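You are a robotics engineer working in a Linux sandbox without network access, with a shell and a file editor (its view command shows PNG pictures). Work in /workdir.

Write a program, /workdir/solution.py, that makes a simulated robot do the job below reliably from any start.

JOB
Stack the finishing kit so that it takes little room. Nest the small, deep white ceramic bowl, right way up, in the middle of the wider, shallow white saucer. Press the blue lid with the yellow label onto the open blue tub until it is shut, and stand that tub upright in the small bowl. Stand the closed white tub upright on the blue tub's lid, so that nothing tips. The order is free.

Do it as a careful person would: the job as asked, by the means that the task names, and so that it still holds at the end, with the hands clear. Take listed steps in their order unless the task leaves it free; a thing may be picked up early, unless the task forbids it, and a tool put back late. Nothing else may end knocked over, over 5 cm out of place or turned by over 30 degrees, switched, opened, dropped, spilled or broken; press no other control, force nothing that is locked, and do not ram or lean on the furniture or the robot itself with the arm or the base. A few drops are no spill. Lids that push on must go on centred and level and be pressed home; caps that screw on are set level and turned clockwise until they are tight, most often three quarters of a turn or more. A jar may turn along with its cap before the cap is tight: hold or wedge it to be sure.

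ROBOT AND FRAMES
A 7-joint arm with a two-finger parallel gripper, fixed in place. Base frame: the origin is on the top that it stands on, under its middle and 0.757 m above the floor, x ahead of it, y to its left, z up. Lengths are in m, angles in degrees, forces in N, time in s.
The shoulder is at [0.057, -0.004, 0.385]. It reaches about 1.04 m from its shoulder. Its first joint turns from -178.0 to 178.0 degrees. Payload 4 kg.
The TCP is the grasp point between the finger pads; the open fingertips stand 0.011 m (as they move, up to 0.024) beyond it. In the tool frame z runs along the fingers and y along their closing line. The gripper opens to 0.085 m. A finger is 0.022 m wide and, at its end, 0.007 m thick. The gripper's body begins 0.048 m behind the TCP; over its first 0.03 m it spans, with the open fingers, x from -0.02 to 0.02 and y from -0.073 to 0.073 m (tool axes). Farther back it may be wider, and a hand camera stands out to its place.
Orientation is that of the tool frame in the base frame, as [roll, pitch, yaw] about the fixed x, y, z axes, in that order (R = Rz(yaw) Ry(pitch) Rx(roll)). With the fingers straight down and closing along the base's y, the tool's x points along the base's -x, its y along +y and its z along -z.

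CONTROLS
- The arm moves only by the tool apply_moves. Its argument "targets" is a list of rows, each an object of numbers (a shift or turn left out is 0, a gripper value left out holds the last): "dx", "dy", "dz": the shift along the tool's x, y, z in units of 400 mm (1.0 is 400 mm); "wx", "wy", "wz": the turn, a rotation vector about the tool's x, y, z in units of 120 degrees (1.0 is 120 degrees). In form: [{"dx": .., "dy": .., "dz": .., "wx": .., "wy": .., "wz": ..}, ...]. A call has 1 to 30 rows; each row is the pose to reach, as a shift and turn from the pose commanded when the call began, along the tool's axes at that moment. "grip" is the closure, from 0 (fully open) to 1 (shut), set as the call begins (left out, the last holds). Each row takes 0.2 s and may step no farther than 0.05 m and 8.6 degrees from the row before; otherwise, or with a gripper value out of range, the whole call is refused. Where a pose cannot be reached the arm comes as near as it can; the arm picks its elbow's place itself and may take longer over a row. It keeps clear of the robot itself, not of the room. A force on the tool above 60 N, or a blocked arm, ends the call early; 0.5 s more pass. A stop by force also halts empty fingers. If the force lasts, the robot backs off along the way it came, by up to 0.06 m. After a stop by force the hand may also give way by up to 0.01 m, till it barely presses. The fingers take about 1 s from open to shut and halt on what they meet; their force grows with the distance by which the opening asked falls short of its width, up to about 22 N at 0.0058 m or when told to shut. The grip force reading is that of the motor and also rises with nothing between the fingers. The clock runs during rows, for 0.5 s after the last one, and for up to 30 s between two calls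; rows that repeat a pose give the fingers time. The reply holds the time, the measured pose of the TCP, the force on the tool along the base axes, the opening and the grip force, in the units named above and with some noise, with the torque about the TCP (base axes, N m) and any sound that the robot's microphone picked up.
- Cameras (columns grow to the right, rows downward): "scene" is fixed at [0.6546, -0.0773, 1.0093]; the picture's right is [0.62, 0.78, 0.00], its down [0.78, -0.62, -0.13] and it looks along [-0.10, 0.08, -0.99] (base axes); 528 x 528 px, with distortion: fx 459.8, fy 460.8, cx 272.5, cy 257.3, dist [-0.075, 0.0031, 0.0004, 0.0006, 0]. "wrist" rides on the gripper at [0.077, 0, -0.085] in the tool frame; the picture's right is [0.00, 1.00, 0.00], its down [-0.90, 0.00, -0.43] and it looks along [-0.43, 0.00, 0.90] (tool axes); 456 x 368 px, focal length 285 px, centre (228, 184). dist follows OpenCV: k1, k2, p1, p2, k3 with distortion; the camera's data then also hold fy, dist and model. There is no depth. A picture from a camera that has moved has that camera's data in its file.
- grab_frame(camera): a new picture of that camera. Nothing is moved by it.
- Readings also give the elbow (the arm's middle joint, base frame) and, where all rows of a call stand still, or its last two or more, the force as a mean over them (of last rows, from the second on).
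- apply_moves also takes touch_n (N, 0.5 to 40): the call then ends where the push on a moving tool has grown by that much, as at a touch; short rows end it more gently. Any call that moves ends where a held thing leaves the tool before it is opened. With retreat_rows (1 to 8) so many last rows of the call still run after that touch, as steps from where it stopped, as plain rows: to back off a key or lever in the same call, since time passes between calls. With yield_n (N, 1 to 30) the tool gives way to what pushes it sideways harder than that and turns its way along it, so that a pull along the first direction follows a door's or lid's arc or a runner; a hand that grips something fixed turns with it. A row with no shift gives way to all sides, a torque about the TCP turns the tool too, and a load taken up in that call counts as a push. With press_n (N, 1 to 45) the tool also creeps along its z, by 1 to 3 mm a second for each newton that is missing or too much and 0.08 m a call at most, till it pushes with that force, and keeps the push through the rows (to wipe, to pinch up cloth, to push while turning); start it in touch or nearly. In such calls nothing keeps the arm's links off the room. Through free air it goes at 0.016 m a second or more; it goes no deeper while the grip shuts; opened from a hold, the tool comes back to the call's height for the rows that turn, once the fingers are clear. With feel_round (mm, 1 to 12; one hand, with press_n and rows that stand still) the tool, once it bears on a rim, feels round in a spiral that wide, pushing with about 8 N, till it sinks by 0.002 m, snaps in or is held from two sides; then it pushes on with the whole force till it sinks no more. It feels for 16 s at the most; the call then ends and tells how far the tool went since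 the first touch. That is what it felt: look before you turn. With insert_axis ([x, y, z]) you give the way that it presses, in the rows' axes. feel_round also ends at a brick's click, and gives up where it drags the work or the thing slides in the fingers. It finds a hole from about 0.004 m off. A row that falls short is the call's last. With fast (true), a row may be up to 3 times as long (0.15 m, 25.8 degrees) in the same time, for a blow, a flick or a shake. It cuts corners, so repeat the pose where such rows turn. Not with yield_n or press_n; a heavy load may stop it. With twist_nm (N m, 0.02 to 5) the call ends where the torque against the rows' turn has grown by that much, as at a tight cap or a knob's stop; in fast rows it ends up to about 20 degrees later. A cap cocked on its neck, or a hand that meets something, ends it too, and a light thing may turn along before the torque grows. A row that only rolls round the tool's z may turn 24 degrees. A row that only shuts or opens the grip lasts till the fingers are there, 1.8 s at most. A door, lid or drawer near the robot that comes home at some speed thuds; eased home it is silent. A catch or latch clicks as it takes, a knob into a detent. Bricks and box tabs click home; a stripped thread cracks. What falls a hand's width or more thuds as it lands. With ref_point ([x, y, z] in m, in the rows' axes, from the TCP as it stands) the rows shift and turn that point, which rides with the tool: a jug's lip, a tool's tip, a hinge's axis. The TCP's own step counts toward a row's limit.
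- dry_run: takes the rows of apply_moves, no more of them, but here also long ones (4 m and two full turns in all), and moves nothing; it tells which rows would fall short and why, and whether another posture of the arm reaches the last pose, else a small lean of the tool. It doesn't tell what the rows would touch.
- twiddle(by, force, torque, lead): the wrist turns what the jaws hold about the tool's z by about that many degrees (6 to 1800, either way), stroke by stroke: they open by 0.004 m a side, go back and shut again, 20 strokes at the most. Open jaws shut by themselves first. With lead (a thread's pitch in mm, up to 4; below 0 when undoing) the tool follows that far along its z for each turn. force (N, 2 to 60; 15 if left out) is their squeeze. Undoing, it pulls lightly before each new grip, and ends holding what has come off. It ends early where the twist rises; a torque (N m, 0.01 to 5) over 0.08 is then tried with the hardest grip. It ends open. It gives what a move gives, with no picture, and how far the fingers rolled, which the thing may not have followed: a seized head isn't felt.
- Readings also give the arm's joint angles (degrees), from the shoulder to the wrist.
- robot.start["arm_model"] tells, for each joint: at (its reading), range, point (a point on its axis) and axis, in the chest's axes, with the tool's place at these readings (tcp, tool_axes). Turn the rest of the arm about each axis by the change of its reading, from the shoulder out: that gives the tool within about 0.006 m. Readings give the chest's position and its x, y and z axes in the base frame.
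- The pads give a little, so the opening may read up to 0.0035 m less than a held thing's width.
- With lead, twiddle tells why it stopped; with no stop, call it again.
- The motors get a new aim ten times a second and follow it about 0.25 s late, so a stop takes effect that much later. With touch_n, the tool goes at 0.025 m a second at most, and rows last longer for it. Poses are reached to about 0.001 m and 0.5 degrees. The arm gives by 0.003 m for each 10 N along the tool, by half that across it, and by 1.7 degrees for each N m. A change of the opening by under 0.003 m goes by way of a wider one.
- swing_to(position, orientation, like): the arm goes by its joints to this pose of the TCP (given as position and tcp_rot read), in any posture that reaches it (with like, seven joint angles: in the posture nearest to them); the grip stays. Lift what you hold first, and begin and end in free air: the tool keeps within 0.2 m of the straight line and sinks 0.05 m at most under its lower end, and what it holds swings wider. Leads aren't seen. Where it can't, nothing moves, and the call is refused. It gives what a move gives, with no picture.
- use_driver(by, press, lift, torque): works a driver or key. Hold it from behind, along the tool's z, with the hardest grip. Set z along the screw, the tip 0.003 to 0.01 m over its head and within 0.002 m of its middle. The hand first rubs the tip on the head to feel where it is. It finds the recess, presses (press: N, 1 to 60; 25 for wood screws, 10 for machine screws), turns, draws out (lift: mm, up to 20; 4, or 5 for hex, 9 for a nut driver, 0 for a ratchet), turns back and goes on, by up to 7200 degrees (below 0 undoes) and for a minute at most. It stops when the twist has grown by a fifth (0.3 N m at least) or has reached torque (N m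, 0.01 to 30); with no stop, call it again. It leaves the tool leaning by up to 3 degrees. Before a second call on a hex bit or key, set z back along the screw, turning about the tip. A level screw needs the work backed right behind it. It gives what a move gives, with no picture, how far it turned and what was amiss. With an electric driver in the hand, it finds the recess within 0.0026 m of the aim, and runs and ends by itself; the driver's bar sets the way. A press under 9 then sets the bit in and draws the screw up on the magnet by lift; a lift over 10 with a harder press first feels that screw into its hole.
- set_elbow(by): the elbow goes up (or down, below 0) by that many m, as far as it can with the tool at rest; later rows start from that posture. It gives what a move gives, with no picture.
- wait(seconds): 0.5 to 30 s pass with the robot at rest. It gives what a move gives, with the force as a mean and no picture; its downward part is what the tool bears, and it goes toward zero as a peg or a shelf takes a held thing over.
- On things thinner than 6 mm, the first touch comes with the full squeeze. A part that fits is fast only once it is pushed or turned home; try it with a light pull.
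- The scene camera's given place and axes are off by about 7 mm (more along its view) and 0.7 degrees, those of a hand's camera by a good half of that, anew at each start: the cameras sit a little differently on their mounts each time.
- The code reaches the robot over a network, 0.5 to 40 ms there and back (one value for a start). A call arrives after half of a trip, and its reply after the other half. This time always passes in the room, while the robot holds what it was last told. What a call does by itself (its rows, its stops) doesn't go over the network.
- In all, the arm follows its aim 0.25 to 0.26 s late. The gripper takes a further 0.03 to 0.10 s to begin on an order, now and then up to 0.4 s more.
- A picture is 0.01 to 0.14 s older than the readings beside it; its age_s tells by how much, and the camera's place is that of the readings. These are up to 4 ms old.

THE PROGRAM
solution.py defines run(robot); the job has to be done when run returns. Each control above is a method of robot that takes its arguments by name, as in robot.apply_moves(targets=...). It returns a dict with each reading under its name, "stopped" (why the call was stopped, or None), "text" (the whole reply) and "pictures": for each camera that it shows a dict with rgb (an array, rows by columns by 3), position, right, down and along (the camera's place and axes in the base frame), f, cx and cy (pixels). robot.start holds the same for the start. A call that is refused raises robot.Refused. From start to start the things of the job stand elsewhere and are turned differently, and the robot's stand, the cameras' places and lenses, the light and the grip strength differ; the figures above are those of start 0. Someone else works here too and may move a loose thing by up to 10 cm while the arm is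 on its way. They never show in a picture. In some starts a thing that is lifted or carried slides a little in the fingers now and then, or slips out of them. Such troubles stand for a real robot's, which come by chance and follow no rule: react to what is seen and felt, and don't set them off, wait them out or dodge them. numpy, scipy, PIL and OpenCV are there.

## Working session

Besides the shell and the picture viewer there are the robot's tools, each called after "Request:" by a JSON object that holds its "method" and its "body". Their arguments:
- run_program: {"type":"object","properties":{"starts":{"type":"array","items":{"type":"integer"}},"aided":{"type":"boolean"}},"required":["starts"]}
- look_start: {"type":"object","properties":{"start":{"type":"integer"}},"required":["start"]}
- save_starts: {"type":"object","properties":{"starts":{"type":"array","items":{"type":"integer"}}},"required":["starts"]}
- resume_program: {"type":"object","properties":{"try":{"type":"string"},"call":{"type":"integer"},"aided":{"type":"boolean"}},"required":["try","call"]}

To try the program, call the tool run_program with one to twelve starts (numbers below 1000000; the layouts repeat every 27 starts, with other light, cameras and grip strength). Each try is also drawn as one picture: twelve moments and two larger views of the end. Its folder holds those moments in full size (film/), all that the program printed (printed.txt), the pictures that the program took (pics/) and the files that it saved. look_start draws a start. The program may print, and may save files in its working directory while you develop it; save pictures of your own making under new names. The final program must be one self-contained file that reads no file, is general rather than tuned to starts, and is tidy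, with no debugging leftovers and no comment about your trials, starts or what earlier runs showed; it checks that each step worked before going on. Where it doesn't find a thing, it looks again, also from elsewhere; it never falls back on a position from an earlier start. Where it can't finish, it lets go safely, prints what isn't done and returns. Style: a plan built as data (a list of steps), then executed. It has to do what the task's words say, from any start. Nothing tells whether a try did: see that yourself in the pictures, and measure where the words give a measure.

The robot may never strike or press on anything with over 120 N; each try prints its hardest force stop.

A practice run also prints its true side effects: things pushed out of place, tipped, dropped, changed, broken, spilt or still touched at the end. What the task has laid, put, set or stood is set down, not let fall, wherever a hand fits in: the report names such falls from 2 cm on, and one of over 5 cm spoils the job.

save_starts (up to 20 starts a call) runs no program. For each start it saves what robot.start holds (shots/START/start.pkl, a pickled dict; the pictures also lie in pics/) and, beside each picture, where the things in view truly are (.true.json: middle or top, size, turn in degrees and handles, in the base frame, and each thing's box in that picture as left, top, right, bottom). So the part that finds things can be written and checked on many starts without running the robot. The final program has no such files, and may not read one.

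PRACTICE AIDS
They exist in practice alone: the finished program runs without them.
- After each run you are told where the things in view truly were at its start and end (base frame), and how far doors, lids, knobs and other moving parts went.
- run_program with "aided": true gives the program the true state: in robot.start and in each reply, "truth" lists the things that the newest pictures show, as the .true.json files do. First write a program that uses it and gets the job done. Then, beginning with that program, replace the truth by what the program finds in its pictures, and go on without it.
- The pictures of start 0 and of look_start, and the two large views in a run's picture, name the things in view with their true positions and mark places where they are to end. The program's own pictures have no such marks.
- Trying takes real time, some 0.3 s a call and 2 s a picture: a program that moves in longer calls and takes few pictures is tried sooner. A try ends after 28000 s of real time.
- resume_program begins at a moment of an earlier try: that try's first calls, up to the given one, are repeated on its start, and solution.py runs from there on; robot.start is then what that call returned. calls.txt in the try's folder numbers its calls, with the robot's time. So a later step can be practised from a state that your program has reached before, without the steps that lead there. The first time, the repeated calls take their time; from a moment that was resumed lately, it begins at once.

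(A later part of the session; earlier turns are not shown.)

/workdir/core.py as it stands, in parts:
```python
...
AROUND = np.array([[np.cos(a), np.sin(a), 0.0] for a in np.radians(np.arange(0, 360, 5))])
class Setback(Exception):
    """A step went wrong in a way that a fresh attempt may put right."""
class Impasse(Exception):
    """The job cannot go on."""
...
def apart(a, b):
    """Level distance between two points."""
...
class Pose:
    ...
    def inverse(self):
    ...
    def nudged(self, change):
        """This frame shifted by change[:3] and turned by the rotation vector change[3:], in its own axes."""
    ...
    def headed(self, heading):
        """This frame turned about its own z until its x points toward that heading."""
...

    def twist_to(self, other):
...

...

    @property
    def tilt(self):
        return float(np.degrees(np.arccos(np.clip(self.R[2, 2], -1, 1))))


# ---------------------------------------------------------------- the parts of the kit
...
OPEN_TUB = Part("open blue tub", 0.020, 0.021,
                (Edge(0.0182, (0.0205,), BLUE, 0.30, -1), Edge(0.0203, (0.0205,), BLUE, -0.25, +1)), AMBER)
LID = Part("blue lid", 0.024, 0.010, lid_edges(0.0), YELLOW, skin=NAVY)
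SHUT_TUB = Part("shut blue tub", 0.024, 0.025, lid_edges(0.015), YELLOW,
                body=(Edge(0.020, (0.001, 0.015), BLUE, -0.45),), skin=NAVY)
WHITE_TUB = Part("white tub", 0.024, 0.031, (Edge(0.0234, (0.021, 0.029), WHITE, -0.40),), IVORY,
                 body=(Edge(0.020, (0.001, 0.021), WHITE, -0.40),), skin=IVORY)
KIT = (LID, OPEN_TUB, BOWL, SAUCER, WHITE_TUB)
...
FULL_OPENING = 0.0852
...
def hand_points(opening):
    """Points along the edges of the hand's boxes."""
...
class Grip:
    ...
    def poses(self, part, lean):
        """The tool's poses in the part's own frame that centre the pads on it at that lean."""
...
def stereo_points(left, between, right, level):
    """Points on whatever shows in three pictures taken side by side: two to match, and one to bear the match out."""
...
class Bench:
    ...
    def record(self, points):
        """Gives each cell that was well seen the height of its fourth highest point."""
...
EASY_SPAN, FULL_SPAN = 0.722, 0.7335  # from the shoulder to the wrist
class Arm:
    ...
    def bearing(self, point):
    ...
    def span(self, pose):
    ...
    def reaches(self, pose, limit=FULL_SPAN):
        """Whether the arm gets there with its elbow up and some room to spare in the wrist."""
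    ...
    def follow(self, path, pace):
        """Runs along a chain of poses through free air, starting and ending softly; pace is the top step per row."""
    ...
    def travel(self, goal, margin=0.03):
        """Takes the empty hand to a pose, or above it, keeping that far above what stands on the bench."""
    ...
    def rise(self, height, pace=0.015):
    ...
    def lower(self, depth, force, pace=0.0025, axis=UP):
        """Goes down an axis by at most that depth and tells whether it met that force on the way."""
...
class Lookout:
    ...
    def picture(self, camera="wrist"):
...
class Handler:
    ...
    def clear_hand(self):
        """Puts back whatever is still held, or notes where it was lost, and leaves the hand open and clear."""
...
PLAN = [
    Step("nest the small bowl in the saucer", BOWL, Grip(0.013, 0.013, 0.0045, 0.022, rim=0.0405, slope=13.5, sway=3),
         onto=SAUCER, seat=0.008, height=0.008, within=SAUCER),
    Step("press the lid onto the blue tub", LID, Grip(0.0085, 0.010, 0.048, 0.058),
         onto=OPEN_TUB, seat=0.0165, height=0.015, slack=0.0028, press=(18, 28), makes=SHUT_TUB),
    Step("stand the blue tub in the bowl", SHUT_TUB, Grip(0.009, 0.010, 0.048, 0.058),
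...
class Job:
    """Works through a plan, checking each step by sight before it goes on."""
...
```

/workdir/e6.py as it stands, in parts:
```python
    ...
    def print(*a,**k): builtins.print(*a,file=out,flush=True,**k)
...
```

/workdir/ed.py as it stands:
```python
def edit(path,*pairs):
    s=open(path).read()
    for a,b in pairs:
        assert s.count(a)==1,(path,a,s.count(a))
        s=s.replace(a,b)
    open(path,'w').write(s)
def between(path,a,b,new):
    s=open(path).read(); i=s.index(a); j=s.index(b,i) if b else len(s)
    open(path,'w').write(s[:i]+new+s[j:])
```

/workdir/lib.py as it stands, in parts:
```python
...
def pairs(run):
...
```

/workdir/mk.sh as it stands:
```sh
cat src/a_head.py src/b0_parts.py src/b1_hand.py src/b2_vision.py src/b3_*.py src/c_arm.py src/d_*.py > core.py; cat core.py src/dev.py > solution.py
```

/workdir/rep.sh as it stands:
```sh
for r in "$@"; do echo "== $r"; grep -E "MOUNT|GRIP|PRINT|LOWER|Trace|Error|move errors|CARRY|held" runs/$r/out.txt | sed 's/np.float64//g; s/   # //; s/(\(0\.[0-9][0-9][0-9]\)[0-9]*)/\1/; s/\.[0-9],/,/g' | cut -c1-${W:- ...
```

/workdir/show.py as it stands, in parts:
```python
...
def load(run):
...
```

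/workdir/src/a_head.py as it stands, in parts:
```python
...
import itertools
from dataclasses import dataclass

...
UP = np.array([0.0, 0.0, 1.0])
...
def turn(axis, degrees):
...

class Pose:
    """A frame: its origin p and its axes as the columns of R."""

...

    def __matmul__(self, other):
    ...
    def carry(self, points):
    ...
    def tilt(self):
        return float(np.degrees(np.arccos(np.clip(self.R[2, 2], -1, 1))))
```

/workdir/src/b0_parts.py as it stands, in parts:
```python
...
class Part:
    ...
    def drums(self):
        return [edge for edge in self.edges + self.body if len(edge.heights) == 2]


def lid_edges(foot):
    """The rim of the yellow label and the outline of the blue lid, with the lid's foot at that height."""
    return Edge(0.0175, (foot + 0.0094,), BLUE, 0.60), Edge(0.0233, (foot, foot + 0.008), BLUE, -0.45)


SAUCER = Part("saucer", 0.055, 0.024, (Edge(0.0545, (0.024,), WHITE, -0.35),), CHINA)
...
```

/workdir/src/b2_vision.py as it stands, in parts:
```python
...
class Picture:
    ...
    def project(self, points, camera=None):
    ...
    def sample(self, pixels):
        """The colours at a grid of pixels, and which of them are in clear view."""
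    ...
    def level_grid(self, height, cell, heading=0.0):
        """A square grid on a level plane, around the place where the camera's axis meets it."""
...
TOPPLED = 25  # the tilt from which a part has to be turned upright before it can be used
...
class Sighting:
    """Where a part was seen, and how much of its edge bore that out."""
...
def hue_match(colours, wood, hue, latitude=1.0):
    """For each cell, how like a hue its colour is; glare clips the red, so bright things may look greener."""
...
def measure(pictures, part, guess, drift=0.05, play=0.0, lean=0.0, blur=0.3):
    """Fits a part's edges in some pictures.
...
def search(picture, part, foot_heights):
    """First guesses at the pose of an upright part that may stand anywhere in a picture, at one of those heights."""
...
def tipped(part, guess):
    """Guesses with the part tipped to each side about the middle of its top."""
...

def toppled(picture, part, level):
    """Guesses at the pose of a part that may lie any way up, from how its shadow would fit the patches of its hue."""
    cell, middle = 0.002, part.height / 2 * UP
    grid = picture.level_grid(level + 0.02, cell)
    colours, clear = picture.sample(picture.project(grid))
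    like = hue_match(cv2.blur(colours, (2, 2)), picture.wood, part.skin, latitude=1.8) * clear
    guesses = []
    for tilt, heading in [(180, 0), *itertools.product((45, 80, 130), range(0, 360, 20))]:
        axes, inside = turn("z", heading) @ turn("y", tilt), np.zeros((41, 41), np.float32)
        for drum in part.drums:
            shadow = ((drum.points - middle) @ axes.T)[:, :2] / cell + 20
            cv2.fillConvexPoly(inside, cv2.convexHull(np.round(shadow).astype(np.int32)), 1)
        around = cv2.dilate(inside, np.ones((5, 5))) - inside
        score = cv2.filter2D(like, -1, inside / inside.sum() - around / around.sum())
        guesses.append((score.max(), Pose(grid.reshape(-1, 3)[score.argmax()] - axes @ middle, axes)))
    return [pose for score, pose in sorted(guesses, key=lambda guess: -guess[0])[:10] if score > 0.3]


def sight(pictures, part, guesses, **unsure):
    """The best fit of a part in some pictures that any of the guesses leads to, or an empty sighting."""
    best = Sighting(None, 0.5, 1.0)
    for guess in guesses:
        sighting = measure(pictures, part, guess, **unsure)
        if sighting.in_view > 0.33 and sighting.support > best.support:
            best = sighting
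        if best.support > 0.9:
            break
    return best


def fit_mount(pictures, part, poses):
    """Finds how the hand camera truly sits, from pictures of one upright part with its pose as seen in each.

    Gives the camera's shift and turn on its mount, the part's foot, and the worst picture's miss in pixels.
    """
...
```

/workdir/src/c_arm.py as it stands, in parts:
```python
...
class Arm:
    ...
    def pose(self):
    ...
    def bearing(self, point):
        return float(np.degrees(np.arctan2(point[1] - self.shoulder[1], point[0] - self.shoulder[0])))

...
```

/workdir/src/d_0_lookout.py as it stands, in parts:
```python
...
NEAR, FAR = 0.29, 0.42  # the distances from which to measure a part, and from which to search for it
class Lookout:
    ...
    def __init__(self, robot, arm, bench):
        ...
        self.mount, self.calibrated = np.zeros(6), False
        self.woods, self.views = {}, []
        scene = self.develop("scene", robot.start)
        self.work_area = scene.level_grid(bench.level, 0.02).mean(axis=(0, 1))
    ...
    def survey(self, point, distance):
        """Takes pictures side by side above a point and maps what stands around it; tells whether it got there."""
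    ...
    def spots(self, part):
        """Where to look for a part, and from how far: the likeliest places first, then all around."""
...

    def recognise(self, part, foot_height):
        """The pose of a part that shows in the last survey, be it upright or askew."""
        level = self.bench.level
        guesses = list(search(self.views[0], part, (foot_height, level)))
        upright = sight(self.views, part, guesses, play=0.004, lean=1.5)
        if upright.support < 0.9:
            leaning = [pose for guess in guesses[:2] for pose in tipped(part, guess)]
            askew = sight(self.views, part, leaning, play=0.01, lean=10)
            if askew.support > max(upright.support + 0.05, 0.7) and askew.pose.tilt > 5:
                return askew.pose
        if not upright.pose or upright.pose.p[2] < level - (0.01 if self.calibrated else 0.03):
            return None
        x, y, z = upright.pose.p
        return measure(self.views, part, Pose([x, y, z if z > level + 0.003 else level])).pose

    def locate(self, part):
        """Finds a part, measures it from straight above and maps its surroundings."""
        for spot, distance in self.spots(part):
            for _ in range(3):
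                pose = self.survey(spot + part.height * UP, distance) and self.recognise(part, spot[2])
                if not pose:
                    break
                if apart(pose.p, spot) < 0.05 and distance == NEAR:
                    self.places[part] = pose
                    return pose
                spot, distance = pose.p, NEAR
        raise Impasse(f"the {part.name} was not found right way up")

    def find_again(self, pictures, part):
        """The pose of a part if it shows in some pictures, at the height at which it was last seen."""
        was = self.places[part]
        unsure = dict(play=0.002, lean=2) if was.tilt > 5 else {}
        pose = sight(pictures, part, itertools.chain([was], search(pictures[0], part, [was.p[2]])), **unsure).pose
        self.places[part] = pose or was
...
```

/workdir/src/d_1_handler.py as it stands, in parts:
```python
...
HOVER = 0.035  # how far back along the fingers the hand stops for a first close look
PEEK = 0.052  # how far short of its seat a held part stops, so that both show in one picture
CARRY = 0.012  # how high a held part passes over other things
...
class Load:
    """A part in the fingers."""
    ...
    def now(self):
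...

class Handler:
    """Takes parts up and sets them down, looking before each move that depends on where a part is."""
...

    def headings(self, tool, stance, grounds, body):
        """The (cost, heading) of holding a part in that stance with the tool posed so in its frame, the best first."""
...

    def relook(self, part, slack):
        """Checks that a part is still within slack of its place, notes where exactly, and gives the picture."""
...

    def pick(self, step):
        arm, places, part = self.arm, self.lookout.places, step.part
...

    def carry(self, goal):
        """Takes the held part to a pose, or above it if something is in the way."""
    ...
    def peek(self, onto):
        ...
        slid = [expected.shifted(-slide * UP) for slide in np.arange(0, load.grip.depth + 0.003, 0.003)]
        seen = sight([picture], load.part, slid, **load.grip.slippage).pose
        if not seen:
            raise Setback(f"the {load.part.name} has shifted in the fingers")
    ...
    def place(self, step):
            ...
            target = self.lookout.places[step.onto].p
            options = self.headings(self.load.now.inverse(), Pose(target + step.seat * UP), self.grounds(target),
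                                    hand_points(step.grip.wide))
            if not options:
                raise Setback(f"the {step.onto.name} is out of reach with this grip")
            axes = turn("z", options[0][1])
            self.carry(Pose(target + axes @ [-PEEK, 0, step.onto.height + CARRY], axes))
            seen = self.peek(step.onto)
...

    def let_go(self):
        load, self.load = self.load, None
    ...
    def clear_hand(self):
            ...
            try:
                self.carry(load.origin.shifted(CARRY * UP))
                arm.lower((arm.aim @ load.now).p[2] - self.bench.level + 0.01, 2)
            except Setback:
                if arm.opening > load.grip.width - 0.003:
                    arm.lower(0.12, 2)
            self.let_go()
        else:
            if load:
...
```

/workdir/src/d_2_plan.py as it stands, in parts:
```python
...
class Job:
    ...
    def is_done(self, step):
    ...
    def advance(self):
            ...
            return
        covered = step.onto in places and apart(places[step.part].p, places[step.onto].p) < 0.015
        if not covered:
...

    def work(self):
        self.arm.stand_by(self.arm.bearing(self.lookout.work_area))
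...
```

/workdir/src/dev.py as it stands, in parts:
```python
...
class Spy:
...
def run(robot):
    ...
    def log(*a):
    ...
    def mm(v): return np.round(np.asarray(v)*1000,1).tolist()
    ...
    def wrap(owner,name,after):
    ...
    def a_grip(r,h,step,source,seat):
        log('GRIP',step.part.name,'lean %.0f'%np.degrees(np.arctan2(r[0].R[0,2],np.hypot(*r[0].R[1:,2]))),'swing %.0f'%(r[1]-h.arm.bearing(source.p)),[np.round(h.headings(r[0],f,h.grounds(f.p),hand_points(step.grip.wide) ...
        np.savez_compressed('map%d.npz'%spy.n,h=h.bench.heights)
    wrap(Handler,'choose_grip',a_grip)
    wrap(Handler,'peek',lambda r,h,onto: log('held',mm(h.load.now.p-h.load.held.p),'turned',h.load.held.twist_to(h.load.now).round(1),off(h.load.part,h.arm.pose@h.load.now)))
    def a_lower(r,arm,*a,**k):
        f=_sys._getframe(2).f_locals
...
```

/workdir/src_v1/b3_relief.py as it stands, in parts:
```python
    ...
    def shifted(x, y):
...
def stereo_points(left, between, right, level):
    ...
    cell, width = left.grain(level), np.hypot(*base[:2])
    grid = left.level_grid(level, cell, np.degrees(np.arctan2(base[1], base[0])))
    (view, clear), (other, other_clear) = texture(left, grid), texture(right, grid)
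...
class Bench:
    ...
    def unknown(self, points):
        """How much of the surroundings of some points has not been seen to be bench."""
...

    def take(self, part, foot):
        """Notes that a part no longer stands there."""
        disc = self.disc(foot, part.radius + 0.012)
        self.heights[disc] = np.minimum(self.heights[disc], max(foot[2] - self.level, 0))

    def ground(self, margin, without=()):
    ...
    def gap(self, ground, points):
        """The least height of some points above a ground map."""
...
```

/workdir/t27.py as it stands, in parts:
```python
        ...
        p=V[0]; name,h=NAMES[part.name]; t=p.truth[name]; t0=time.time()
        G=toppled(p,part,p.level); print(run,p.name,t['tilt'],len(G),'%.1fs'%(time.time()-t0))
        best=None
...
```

```bash
cd /workdir && export OMP_NUM_THREADS=1 OPENBLAS_NUM_THREADS=1 && cp -r src src_v2 && python3 - <<'E'
from ed import *
edit('src/a_head.py',("from dataclasses import dataclass","from dataclasses import dataclass, replace"),
("""        return float(np.degrees(np.arccos(np.clip(self.R[2, 2], -1, 1))))
""","""        return float(np.degrees(np.arccos(np.clip(self.R[2, 2], -1, 1))))
"""),
('''class Pose:''','''def heading_of(vector):
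    return float(np.degrees(np.arctan2(vector[1], vector[0])))


class Pose:'''))
edit('src/c_arm.py',("        return float(np.degrees(np.arctan2(point[1] - self.shoulder[1], point[0] - self.shoulder[0])))","        return heading_of(point - self.shoulder)"))
edit('src/b3_relief.py',("np.degrees(np.arctan2(base[1], base[0]))","heading_of(base)"))
edit('src/b0_parts.py',('''        return [edge for edge in self.edges + self.body if len(edge.heights) == 2]
''','''        return [edge for edge in self.edges + self.body if len(edge.heights) == 2]

    def middle(self, pose):
        return pose.carry(self.height / 2 * UP)

    def lowest(self, pose):
        return float(pose.carry(np.vstack([0 * UP] + [drum.points for drum in self.drums]))[:, 2].min())
'''))
between('src/b2_vision.py','def toppled(','def fit_mount(','''def toppled(picture, part, level):
    """Guesses at the pose of a part that may lie any way up, from how its outline would fit the patches of its hues."""
    cell, middle = 0.002, part.height / 2 * UP
    grid = picture.level_grid(level + part.height, cell)
    colours, clear = picture.sample(picture.project(grid))
    like = np.maximum(hue_match(colours, picture.wood, part.skin, 1.8), hue_match(colours, picture.wood, part.face))

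    def placed(tilt, heading):
        axes, inside = turn("z", heading) @ turn("y", tilt), np.zeros((41, 41), np.float32)
        for drum in part.drums:
            shadow = ((drum.points - middle) @ axes.T)[:, :2] / cell + 20
            cv2.fillConvexPoly(inside, cv2.convexHull(np.round(shadow).astype(np.int32)), 1)
        around = cv2.dilate(inside, np.ones((5, 5))) - inside
        score = cv2.filter2D(like * clear, -1, inside / inside.sum() - around / around.sum())
        return score.max(), Pose(grid.reshape(-1, 3)[score.argmax()] - axes @ middle, axes)

    for tilt in (180, 80, 45, 130):
        fits = [placed(tilt, heading) for heading in range(0, 360, 20 if tilt < 180 else 360)]
        yield from (pose for score, pose in sorted(fits, key=lambda fit: -fit[0])[:4] if score > 0.3)


def sight(pictures, part, guesses, floor=-np.inf, **unsure):
    """The best fit of a part above some floor that any of the guesses leads to, or an empty sighting."""
    best = Sighting(None, 0.5, 1.0)
    for guess in guesses:
        sighting = measure(pictures, part, guess, **unsure)
        if sighting.in_view > 0.33 and sighting.support > best.support and part.lowest(sighting.pose) > floor:
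            best = sighting
        if best.support > 0.9:
            break
    return best


''')
E
sh mk.sh; sed -i 's/G=toppled(p,part,p.level)/G=list(toppled(p,part,p.level))/' t27.py; python3 t27.py | awk '{ if ($1!="g" || $7>0.55) print }'
```

```text
014_start118 159 survey white tub 77 13 0.9s
   g  80 -> tilt  73 sup 1.00 view 1.00 err [ 1.4 -1.2  3.2] low 1
   g  80 -> tilt  73 sup 1.00 view 1.00 err [ 1.4 -1.2  3.3] low 1
  8.2s
014_start118 168 survey white tub 77 13 0.8s
   g  80 -> tilt  74 sup 0.97 view 1.00 err [ 1.7 -1.7  4.6] low 2
   g  80 -> tilt  74 sup 0.97 view 1.00 err [ 1.7 -1.7  4.7] low 2
   g  80 -> tilt  82 sup 0.59 view 1.00 err [ 23.    0.6 -10.7] low -11
   g  80 -> tilt  81 sup 0.61 view 1.00 err [ 22.9   0.8 -11.6] low -12
  8.4s
014_start125 152 survey shut blue tub 53 13 0.7s
   g  80 -> tilt  55 sup 0.61 view 1.00 err [ 0.9  1.3 -0.4] low 14
   g  45 -> tilt  51 sup 0.80 view 1.00 err [0.1 1.5 0.2] low 15
   g  45 -> tilt  51 sup 0.81 view 1.00 err [0.  1.5 0.4] low 15
   g 130 -> tilt 124 sup 0.56 view 1.00 err [-0.7  2.4 -6.2] low 15
  9.8s
014_start125 158 survey shut blue tub 53 13 0.9s
   g  45 -> tilt  50 sup 0.73 view 1.00 err [ 0.4  1.4 -2.1] low 13
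   g  45 -> tilt  50 sup 0.73 view 1.00 err [ 0.3  1.4 -1.8] low 13
   g 130 -> tilt 125 sup 0.65 view 1.00 err [ 0.2  2.2 -6. ] low 15
   g 130 -> tilt 134 sup 0.56 view 1.00 err [ 0.8  1.8 -5. ] low 18
  8.7s
014_start127 152 survey shut blue tub 180 13 0.8s
   g 180 -> tilt 175 sup 0.96 view 1.00 err [ 0.1 -2.3  1.8] low 2
   g  80 -> tilt 121 sup 0.71 view 1.00 err [-4.  -0.6  1.5] low -15
   g 130 -> tilt 135 sup 0.69 view 1.00 err [ 3.3 -0.2 -1.1] low -14
   g 130 -> tilt 146 sup 0.78 view 1.00 err [-0.9  0.3 -0.6] low -11
   g 130 -> tilt 122 sup 0.71 view 1.00 err [-4.2 -0.8  0.8] low -15
   g 130 -> tilt 175 sup 0.96 view 1.00 err [ 0.1 -2.2  0.7] low 1
  10.4s
014_start127 161 survey shut blue tub 180 13 0.9s
   g 180 -> tilt 172 sup 0.98 view 1.00 err [-0.3 -1.7  1.7] low 1
   g  80 -> tilt 124 sup 0.80 view 1.00 err [-3.8  1.7 -2.9] low -19
   g 130 -> tilt 141 sup 0.80 view 1.00 err [ 2.9 -2.4 -2.1] low -14
   g 130 -> tilt 135 sup 0.81 view 1.00 err [-3.5 -3.1 -2.5] low -16
   g 130 -> tilt 124 sup 0.76 view 1.00 err [-4.5  0.8 -4. ] low -20
   g 130 -> tilt 135 sup 0.82 view 1.00 err [ 2.9  0.2 -3.9] low -17
  8.6s
014_start129 108 survey blue lid 180 13 0.9s
   g 180 -> tilt 174 sup 1.00 view 1.00 err [-0.9 -0.9 -1.2] low -2
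   g  80 -> tilt 139 sup 0.86 view 1.00 err [-1.8 -1.  -0.4] low -13
   g 130 -> tilt 167 sup 0.97 view 1.00 err [-0.8 -0.9  0.6] low -3
   g 130 -> tilt 158 sup 0.99 view 1.00 err [-1.1 -0.8  0.5] low -6
   g 130 -> tilt 166 sup 1.00 view 1.00 err [-0.8 -0.8  0.8] low -2
   g 130 -> tilt 149 sup 1.00 view 1.00 err [-0.9 -0.9  0.9] low -9
  6.3s
014_start129 117 survey blue lid 180 13 0.8s
   g 180 -> tilt 177 sup 0.96 view 1.00 err [-1.1 -0.5 -0.1] low 1
   g 130 -> tilt 160 sup 0.94 view 1.00 err [-0.6 -0.6  0.2] low -5
   g 130 -> tilt 149 sup 0.94 view 1.00 err [-0.8 -0.5  1.6] low -8
   g 130 -> tilt 159 sup 0.97 view 1.00 err [-0.8 -0.3  1.9] low -4
   g 130 -> tilt 161 sup 0.89 view 1.00 err [-0.7 -0.7 -0.6] low -6
  6.2s
```

```bash
cd /workdir && export OMP_NUM_THREADS=1 OPENBLAS_NUM_THREADS=1 && python3 - <<'E'
from ed import *
between('src/d_0_lookout.py','    def recognise(','    def find_again(','''    def recognise(self, part, foot_height):
        """The pose of a part that shows in the last survey, be it upright, askew or toppled."""
        level, first = self.bench.level, self.views[0]
        floor = level - (0.008 if self.calibrated else 0.03)
        guesses = list(search(first, part, (foot_height, level)))
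        upright = sight(self.views, part, guesses, floor, play=0.004, lean=1.5)
        if upright.support < 0.9:
            others = itertools.chain(*(tipped(part, guess) for guess in guesses[:2]),
                                     toppled(first, part, level) if part in self.handled and part.skin else ())
            askew = sight(self.views, part, others, floor, play=0.01, lean=10)
            if askew.support > max(upright.support + 0.05, 0.7) and askew.pose.tilt > 5:
                if askew.pose.tilt < 160 or part.lowest(askew.pose) > level + 0.004:
                    return askew.pose
                return measure(self.views, part, Pose([*askew.pose.p[:2], level + part.height], turn("x", 180))).pose
        if not upright.pose:
            return None
        x, y, z = upright.pose.p
        return measure(self.views, part, Pose([x, y, z if z > level + 0.003 else level])).pose

    def locate(self, part):
        """Finds a part, measures it from straight above and maps its surroundings."""
        for spot, distance in self.spots(part):
            for _ in range(3):
                pose = self.survey(spot + part.height * UP, distance) and self.recognise(part, spot[2])
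                if not pose:
                    break
                if apart(pose.p, spot) < 0.05 and distance == NEAR:
                    self.places[part] = pose
                    return pose
                spot, distance = pose.p, NEAR
        raise Impasse(f"the {part.name} was not found")

''')
edit('src/d_0_lookout.py',("        self.woods, self.views = {}, []\n","        self.woods, self.views, self.handled = {}, [], set()\n"))
between('src/d_1_handler.py','    def headings(','    def relook(','''    def cost(self, pose, heading, grounds, body):
        """How ill a pose of the hand suits the arm and the room around it; infinite if it is out of reach."""
        arm, back = self.arm, turn("z", heading) @ [-PEEK, 0, 0.03]
        swing = abs((heading - arm.bearing(pose.p) + 180) % 360 - 180)
        if swing > 150 or not all(arm.reaches(pose.shifted(shift)) for shift in (0, back, 0.02 * UP)):
            return np.inf
        points = pose.carry(body)
        tight, loose = (np.clip(-self.bench.gap(ground, points) - 0.002, 0, 0.03) for ground in grounds)
        strain = max(arm.span(pose) - EASY_SPAN, 0)
        tried = sum(apart(pose.p, bad.p) < 0.02 and pose.R[:, 1] @ bad.R[:, 1] > 0.9 for bad in self.bad_grips)
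        return 600 * tight + 100 * loose + 150 * strain + 3 * tried + swing / 100

    def best_heading(self, tool, stance, grounds, body):
        """The least (cost, heading) of holding a part in that stance with the tool posed so in its frame."""
        headings = self.arm.bearing(stance.p) + np.arange(-70, 71, 10)
        return min((self.cost(stance.headed(heading) @ tool, heading, grounds, body), heading) for heading in headings)

    def grounds(self, point):
        """Ground maps with a tight and a loose margin, without the parts that stand at that point."""
        discs = [(part.middle(pose), part.radius + 0.010) for part, pose in self.lookout.places.items()]
        return [self.bench.ground(margin, [disc for disc in discs if apart(disc[0], point) < 0.02])
                for margin in (0.005, 0.02)]

    def choose_grip(self, step, source, seat):
        """The tool's pose in the part's frame and the heading at the source that suit both ends of the move best."""
        body, grounds = hand_points(step.grip.wide), (self.grounds(source.p), self.grounds(seat.p))
        choices = []
        for lean in range(0, 68, 3):
            for tool in step.grip.poses(step.part, lean):
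                here, there = (self.best_heading(tool, *end, body) for end in zip((source, seat), grounds))
                choices.append((here[0] + there[0] + lean / 40, tool, here[1]))
        return cheapest(choices, f"the {step.part.name} or its place is out of reach")

''')
between('src/d_1_handler.py','    def pick(','    def carry(','''    def pick(self, part, grip, tool, heading):
        """Takes a part up, with the tool posed so in the part's stance at that heading."""
        arm, places = self.arm, self.lookout.places

        def grip_pose(above):
            return stance(part, places[part], heading) @ Pose(above * UP) @ tool

        arm.grip(grip.wide)
        arm.travel(grip_pose(0.02).shifted(HOVER * (0.3 * UP - grip_pose(0).R[:, 2])), margin=0.02)
        self.relook(part, 0.01)
        self.bad_grips.append(grip_pose(0))  # until it has proved good
        self.lookout.handled.add(part)
        arm.follow([grip_pose(grip.depth + 0.012)], 0.012)
        self.relook(part, 0.003)
        axis = stance(part, places[part], heading).R[:, 2]
        if arm.lower((arm.aim.p - grip_pose(0).p) @ axis, 3, axis=axis) and (arm.pose.p - grip_pose(0).p) @ axis > 0.002:
            raise Setback(f"the fingers met something on the way down to the {part.name}")
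        self.relook(part, 0.003)
        arm.grip(0)
        if abs(arm.opening - grip.width) > 0.003:
            raise Setback(f"the fingers did not close on the {part.name}")
        self.load = self.inspect_grip(part, grip, heading)
        self.bad_grips.pop()
        self.bench.take(part, self.load.origin)
        arm.rise(CARRY, 0.006)

    def inspect_grip(self, part, grip, heading):
        """Measures how a part sits between the fingers that have just closed on it."""
        picture, to_tool = self.relook(part, 0.008), self.arm.pose.inverse()
        origin = self.lookout.places[part]
        if origin.tilt < TOPPLED:
            origin = origin.headed(heading)
        seen = to_tool @ measure([picture], part, origin, **grip.slippage).pose
        return Load(part, grip, origin, to_tool @ origin, seen, seen)

''')
edit('src/d_1_handler.py',('''        seen = sight([picture], load.part, slid, **load.grip.slippage).pose
''','''        askew = [pose.nudged([slide, 0, 0, 0, 0, 0]) for pose in slid for slide in (-0.004, 0.004)]
        seen = (sight([picture], load.part, slid, **load.grip.slippage).pose
                or sight([picture], load.part, askew, drift=0.002, play=0.004, lean=6, blur=0).pose)
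'''),
('''            options = self.headings(self.load.now.inverse(), Pose(target + step.seat * UP), self.grounds(target),
                                    hand_points(step.grip.wide))
            if not options:
                raise Setback(f"the {step.onto.name} is out of reach with this grip")
            axes = turn("z", options[0][1])
''','''            cost, heading = self.best_heading(self.load.now.inverse(), Pose(target + step.seat * UP),
                                              self.grounds(target), hand_points(step.grip.wide))
            if cost == np.inf:
                raise Setback(f"the {step.onto.name} is out of reach with this grip")
            axes = turn("z", heading)
'''),
('''    def let_go(self):''','''    def transfer(self, step):
        places = self.lookout.places
        seat = Pose(places[step.onto].p + step.seat * UP)
        self.pick(step.part, step.grip, *self.choose_grip(step, places[step.part], seat))
        self.place(step)

    def free_spot(self, part):
        """The nearest place to a part where the bench has been seen to be clear of everything else."""
        bench, places = self.bench, self.lookout.places
        middle = part.middle(places[part])
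        ground = bench.ground(0.045, [(middle, part.radius + 0.012)])

        def cost(spot):
            crowded = any(apart(spot, pose.p) < other.radius + 0.05 for other, pose in places.items() if other is not part)
            return crowded - 30 * bench.gap(ground, spot[None]) + bench.unknown(spot[None]) + apart(spot, middle)

        centre = np.r_[middle[:2], bench.level]
        return min((centre + reach * outward for reach in np.arange(0, 0.17, 0.02) for outward in AROUND[::4]), key=cost)

    def right(self, part, grip):
        """Turns a toppled part upright, or far enough that way to fall to it or onto its side, on a free spot."""
        lying, spot = self.lookout.places[part], Pose(self.free_spot(part))
        on_its_side = 60 < lying.tilt < 120 and part.lowest(lying) < self.bench.level + 0.006
        grip = replace(grip, depth=0.018 if on_its_side else 0.0085)
        body, grounds = hand_points(grip.wide), (self.grounds(part.middle(lying)), self.grounds(spot.p))
        choices = []
        for heading in heading_of(lying.R[:, 2]) + np.arange(0, 360, 30 if lying.tilt > 175 else 180):
            start = stance(part, lying, heading)
            for sense in (1, -1) if lying.tilt > 175 else (np.sign(start.R[:, 0] @ lying.R[:, 2]),):
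                turned = Pose(0 * UP, turn("y", -sense * min(lying.tilt, 110))) @ start.inverse()
                turned = turned.shifted(-(turned @ lying).p * [1, 1, 0] - part.lowest(turned @ lying) * UP)
                for lean in range(-42, 63, 4):
                    tool = grip.poses(part, lean)[0]
                    there, end_heading = self.best_heading(turned @ start @ tool, spot, grounds[1], body)
                    cost = self.cost(start @ tool, heading, grounds[0], body) + there + abs(lean) / 40
                    choices.append((cost, tool, heading, end_heading, turned @ lying))
        tool, heading, end_heading, end = cheapest(choices, f"the toppled {part.name} is out of reach")
        self.pick(part, grip, tool, heading)
        goal = spot.headed(end_heading).shifted(CARRY * UP) @ end
        self.carry(Pose(goal.p + part.radius * UP, turn("z", end_heading - heading) @ lying.R))
        self.carry(goal)
        self.set_down()

    def set_down(self):
        self.arm.lower(self.load.part.lowest(self.arm.aim @ self.load.now) - self.bench.level + 0.01, 2)
        self.let_go()

    def let_go(self):'''),
('''                self.carry(load.origin.shifted(CARRY * UP))
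                arm.lower((arm.aim @ load.now).p[2] - self.bench.level + 0.01, 2)
            except Setback:
                if arm.opening > load.grip.width - 0.003:
                    arm.lower(0.12, 2)
            self.let_go()
''','''                self.carry(load.origin.shifted(CARRY * UP))
            finally:
                self.set_down()
'''),
('''class Handler:''','''def cheapest(choices, complaint):
    """What follows the cost in the least costly of some tuples."""
    cost, *choice = min(choices, key=lambda choice: choice[0])
    if cost == np.inf:
        raise Impasse(complaint)
    return choice


def stance(part, pose, heading):
    """The frame in which a part is gripped: its own, or, if it is toppled, an upright one with its lid as it lies."""
    if pose.tilt < TOPPLED:
        return pose.headed(heading)
    to_lid = (part.height - 0.005) * UP
    return Pose(pose.carry(to_lid) - to_lid, turn("z", heading))


class Handler:'''))
edit('src/b3_relief.py',('''    def take(self, part, foot):
        """Notes that a part no longer stands there."""
        disc = self.disc(foot, part.radius + 0.012)
        self.heights[disc] = np.minimum(self.heights[disc], max(foot[2] - self.level, 0))
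''','''    def take(self, part, pose):
        """Notes that a part no longer stands there."""
        disc = self.disc(part.middle(pose), part.radius + 0.012)
        self.heights[disc] = np.minimum(self.heights[disc], max(part.lowest(pose) - self.level, 0))
'''))
between('src/d_2_plan.py','        covered = step.onto','    def work(','''        pose = places[step.part]
        if pose.tilt > TOPPLED:
            self.handler.right(step.part, step.grip)
            return
        covered = (step.onto in places and pose.p[2] > self.bench.level + 0.003
                   and apart(pose.p, places[step.onto].p) < step.part.radius + step.onto.radius)
        if not covered:
            base = next((earlier for earlier in self.plan if earlier.part is step.onto), None)
            if base is None:
                self.lookout.locate(step.onto)
            elif not self.is_done(base):
                self.pending.insert(0, base)
                return
        self.handler.transfer(step)

''')
edit('src/dev.py',("np.round(h.headings(r[0],f,h.grounds(f.p),hand_points(step.grip.wide))[0],2)","np.round(h.best_heading(r[0],f,h.grounds(f.p),hand_points(step.grip.wide)),2)"),
("    wrap(Handler,'choose_grip',a_grip)\n","""    wrap(Handler,'choose_grip',a_grip)
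    wrap(G,'cheapest',lambda r,ch,c: len(r)>2 and log('RIGHT cost %.2f lean %.0f heading %.0f end %.0f'%(min(x[0] for x in ch),np.degrees(np.arcsin(r[0].R[0,2])),r[1],r[2]),'end lean %.0f'%np.degrees(np.arcsin((r[3]@_sys._getframe(2).f_locals['lying'].inverse()@stance(_sys._getframe(2).f_locals['part'],_sys._getframe(2).f_locals['lying'],r[1])@r[0]).R[0,2])),'tilt %.0f'%r[3].tilt,mm(_sys._getframe(2).f_locals['spot'].p)))
"""))
E
sed -i 's/"MOUNT|GRIP|/"MOUNT|RIGHT|STRESS|GRIP|/' rep.sh; sh mk.sh; grep -n "clear_hand" -A18 src/d_1_handler.py | tail -22
```

```text
228:    def clear_hand(self):
229-        """Puts back whatever is still held, or notes where it was lost, and leaves the hand open and clear."""
230-        arm, load = self.arm, self.load
231-        if load and arm.opening > load.grip.width - 0.003:
232-            try:
233-                self.carry(load.origin.shifted(CARRY * UP))
234-            finally:
235-                self.set_down()
236-        else:
237-            if load:
238-                self.load = None
239-                self.lookout.places[load.part] = Pose([*(arm.pose @ load.now).p[:2], self.bench.level])
240-            arm.grip(min(arm.opening + 0.012, FULL_OPENING))
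241-            arm.rise(0.06, 0.01)
```

```bash
cd /workdir && export OMP_NUM_THREADS=1 OPENBLAS_NUM_THREADS=1 && python3 - <<'E'
from ed import *
between('src/d_1_handler.py','    def clear_hand(',None,'''    def clear_hand(self):
        """Puts back whatever is still held, or notes where it was lost, and leaves the hand open and clear."""
        arm, load = self.arm, self.load
        if self.holding:
            with contextlib.suppress(Setback):
                self.carry(load.origin.shifted(CARRY * UP))
        if self.holding:
            self.set_down()
            return
        if load:
            self.load = None
            self.lookout.places[load.part] = Pose([*(arm.pose @ load.now).p[:2], self.bench.level])
        arm.grip(min(arm.opening + 0.012, FULL_OPENING))
        arm.rise(0.06, 0.01)
''')
edit('src/d_1_handler.py',('''    def cost(self, pose, heading''','''    @property
    def holding(self):
        return self.load is not None and self.arm.opening > self.load.grip.width - 0.003

    def cost(self, pose, heading'''))
E
sh mk.sh; python3 -m pyflakes core.py 2>/dev/null | head; cat > t30.py <<'E'
from t12 import *
import core
CASES=(('014_start118',WHITE_TUB,3),('014_start125',SHUT_TUB,2),('014_start127',SHUT_TUB,2),('014_start129',LID,1))
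class Stop(Exception): pass
for run,part,k in CASES:
    n=[int(l.split()[1]) for l in open(f'runs/{run}/out.txt') if 'STRESS' in l][-1]
    V=[v for v in pairs(run) if v[0].n>n][0]; L=load('runs/'+run)
    class R: start=L[0][1]
    job=Job(R,PLAN); job.bench.level=V[0].level; lo=job.lookout; lo.views=V; lo.calibrated=True; lo.handled.add(part)
    job.bench.record(stereo_points(*V,V[0].level))
    lo.places={p:Pose(truefoot(V[0],p)) for p in KIT if truefoot(V[0],p) is not None and (p is not LID) and (p is not OPEN_TUB or part is LID)}
    t=time.time(); pose=lo.recognise(part,V[0].level); lo.places[part]=pose
    print(run,pose.p.round(3),'tilt %.0f'%pose.tilt,'heading %.0f'%heading_of(pose.R[:,2]),'%.1fs'%(time.time()-t))
    h=job.handler
    def pick(part,grip,tool,heading):
        T=stance(part,pose,heading)@tool; print('  pick',T.p.round(3),T.R[:,2].round(2),'heading %.0f'%heading,grip.depth); h.T=T
    def carry(goal): T=goal@pose.inverse()@h.T; print('  carry',goal.p.round(3),'tilt %.0f'%goal.tilt,'tool',T.p.round(3),T.R[:,2].round(2),'x',T.R[:,0].round(2),'low hand %.3f'%T.carry(hand_points(.048))[:,2].min())
    h.pick=pick; h.carry=carry; h.set_down=lambda:0
    t=time.time(); h.right(part,PLAN[k].grip); print('  %.1fs'%(time.time()-t))
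E
python3 t30.py
```

```text
014_start118 [ 0.605 -0.04   0.02 ] tilt 73 heading -172 3.4s
  pick [ 0.574 -0.044  0.037] [ 0.66  0.09 -0.74] heading 8 0.018
  carry [ 0.534 -0.062  0.036] tilt 73 tool [ 0.502 -0.064  0.054] [ 0.67  0.03 -0.74] x [0.74 0.03 0.67] low hand 0.031
  carry [ 0.534 -0.062  0.012] tilt 0 tool [ 0.542 -0.062  0.048] [-0.52 -0.02 -0.85] x [ 0.85  0.04 -0.52] low hand 0.024
  0.6s
014_start125 [ 0.646 -0.007  0.03 ] tilt 51 heading -17 9.5s
  pick [ 0.662 -0.012  0.061] [-0.1   0.03 -0.99] heading -17 0.0085
  carry [0.725 0.111 0.036] tilt 51 tool [0.742 0.114 0.067] [-0.1  -0.02 -0.99] x [ 0.98  0.16 -0.1 ] low hand 0.045
  carry [0.725 0.111 0.012] tilt 0 tool [0.712 0.109 0.045] [ 0.7   0.12 -0.71] x [0.7  0.12 0.71] low hand 0.022
  1.6s
014_start127 [0.534 0.105 0.025] tilt 180 heading -148 1.7s
  pick [0.537 0.111 0.025] [-0.31 -0.59 -0.74] heading 62 0.0085
  carry [0.44  0.071 0.054] tilt 180 tool [0.446 0.068 0.054] [-0.58  0.33 -0.74] x [ 0.65 -0.37 -0.67] low hand 0.031
  carry [0.44  0.071 0.03 ] tilt 70 tool [0.438 0.072 0.037] [ 0.81 -0.46 -0.37] x [ 0.33 -0.18  0.93] low hand 0.016
  7.7s
014_start129 [0.775 0.15  0.01 ] tilt 180 heading 167 1.4s
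  pick [0.774 0.144 0.025] [ 0.15  0.65 -0.74] heading 257 0.0085
  carry [0.765 0.167 0.058] tilt 180 tool [0.77  0.163 0.073] [-0.46  0.49 -0.74] x [ 0.51 -0.54 -0.67] low hand 0.049
  carry [0.765 0.167 0.034] tilt 70 tool [0.754 0.179 0.035] [ 0.64 -0.67 -0.37] x [ 0.26 -0.27  0.93] low hand 0.015
  6.2s
```

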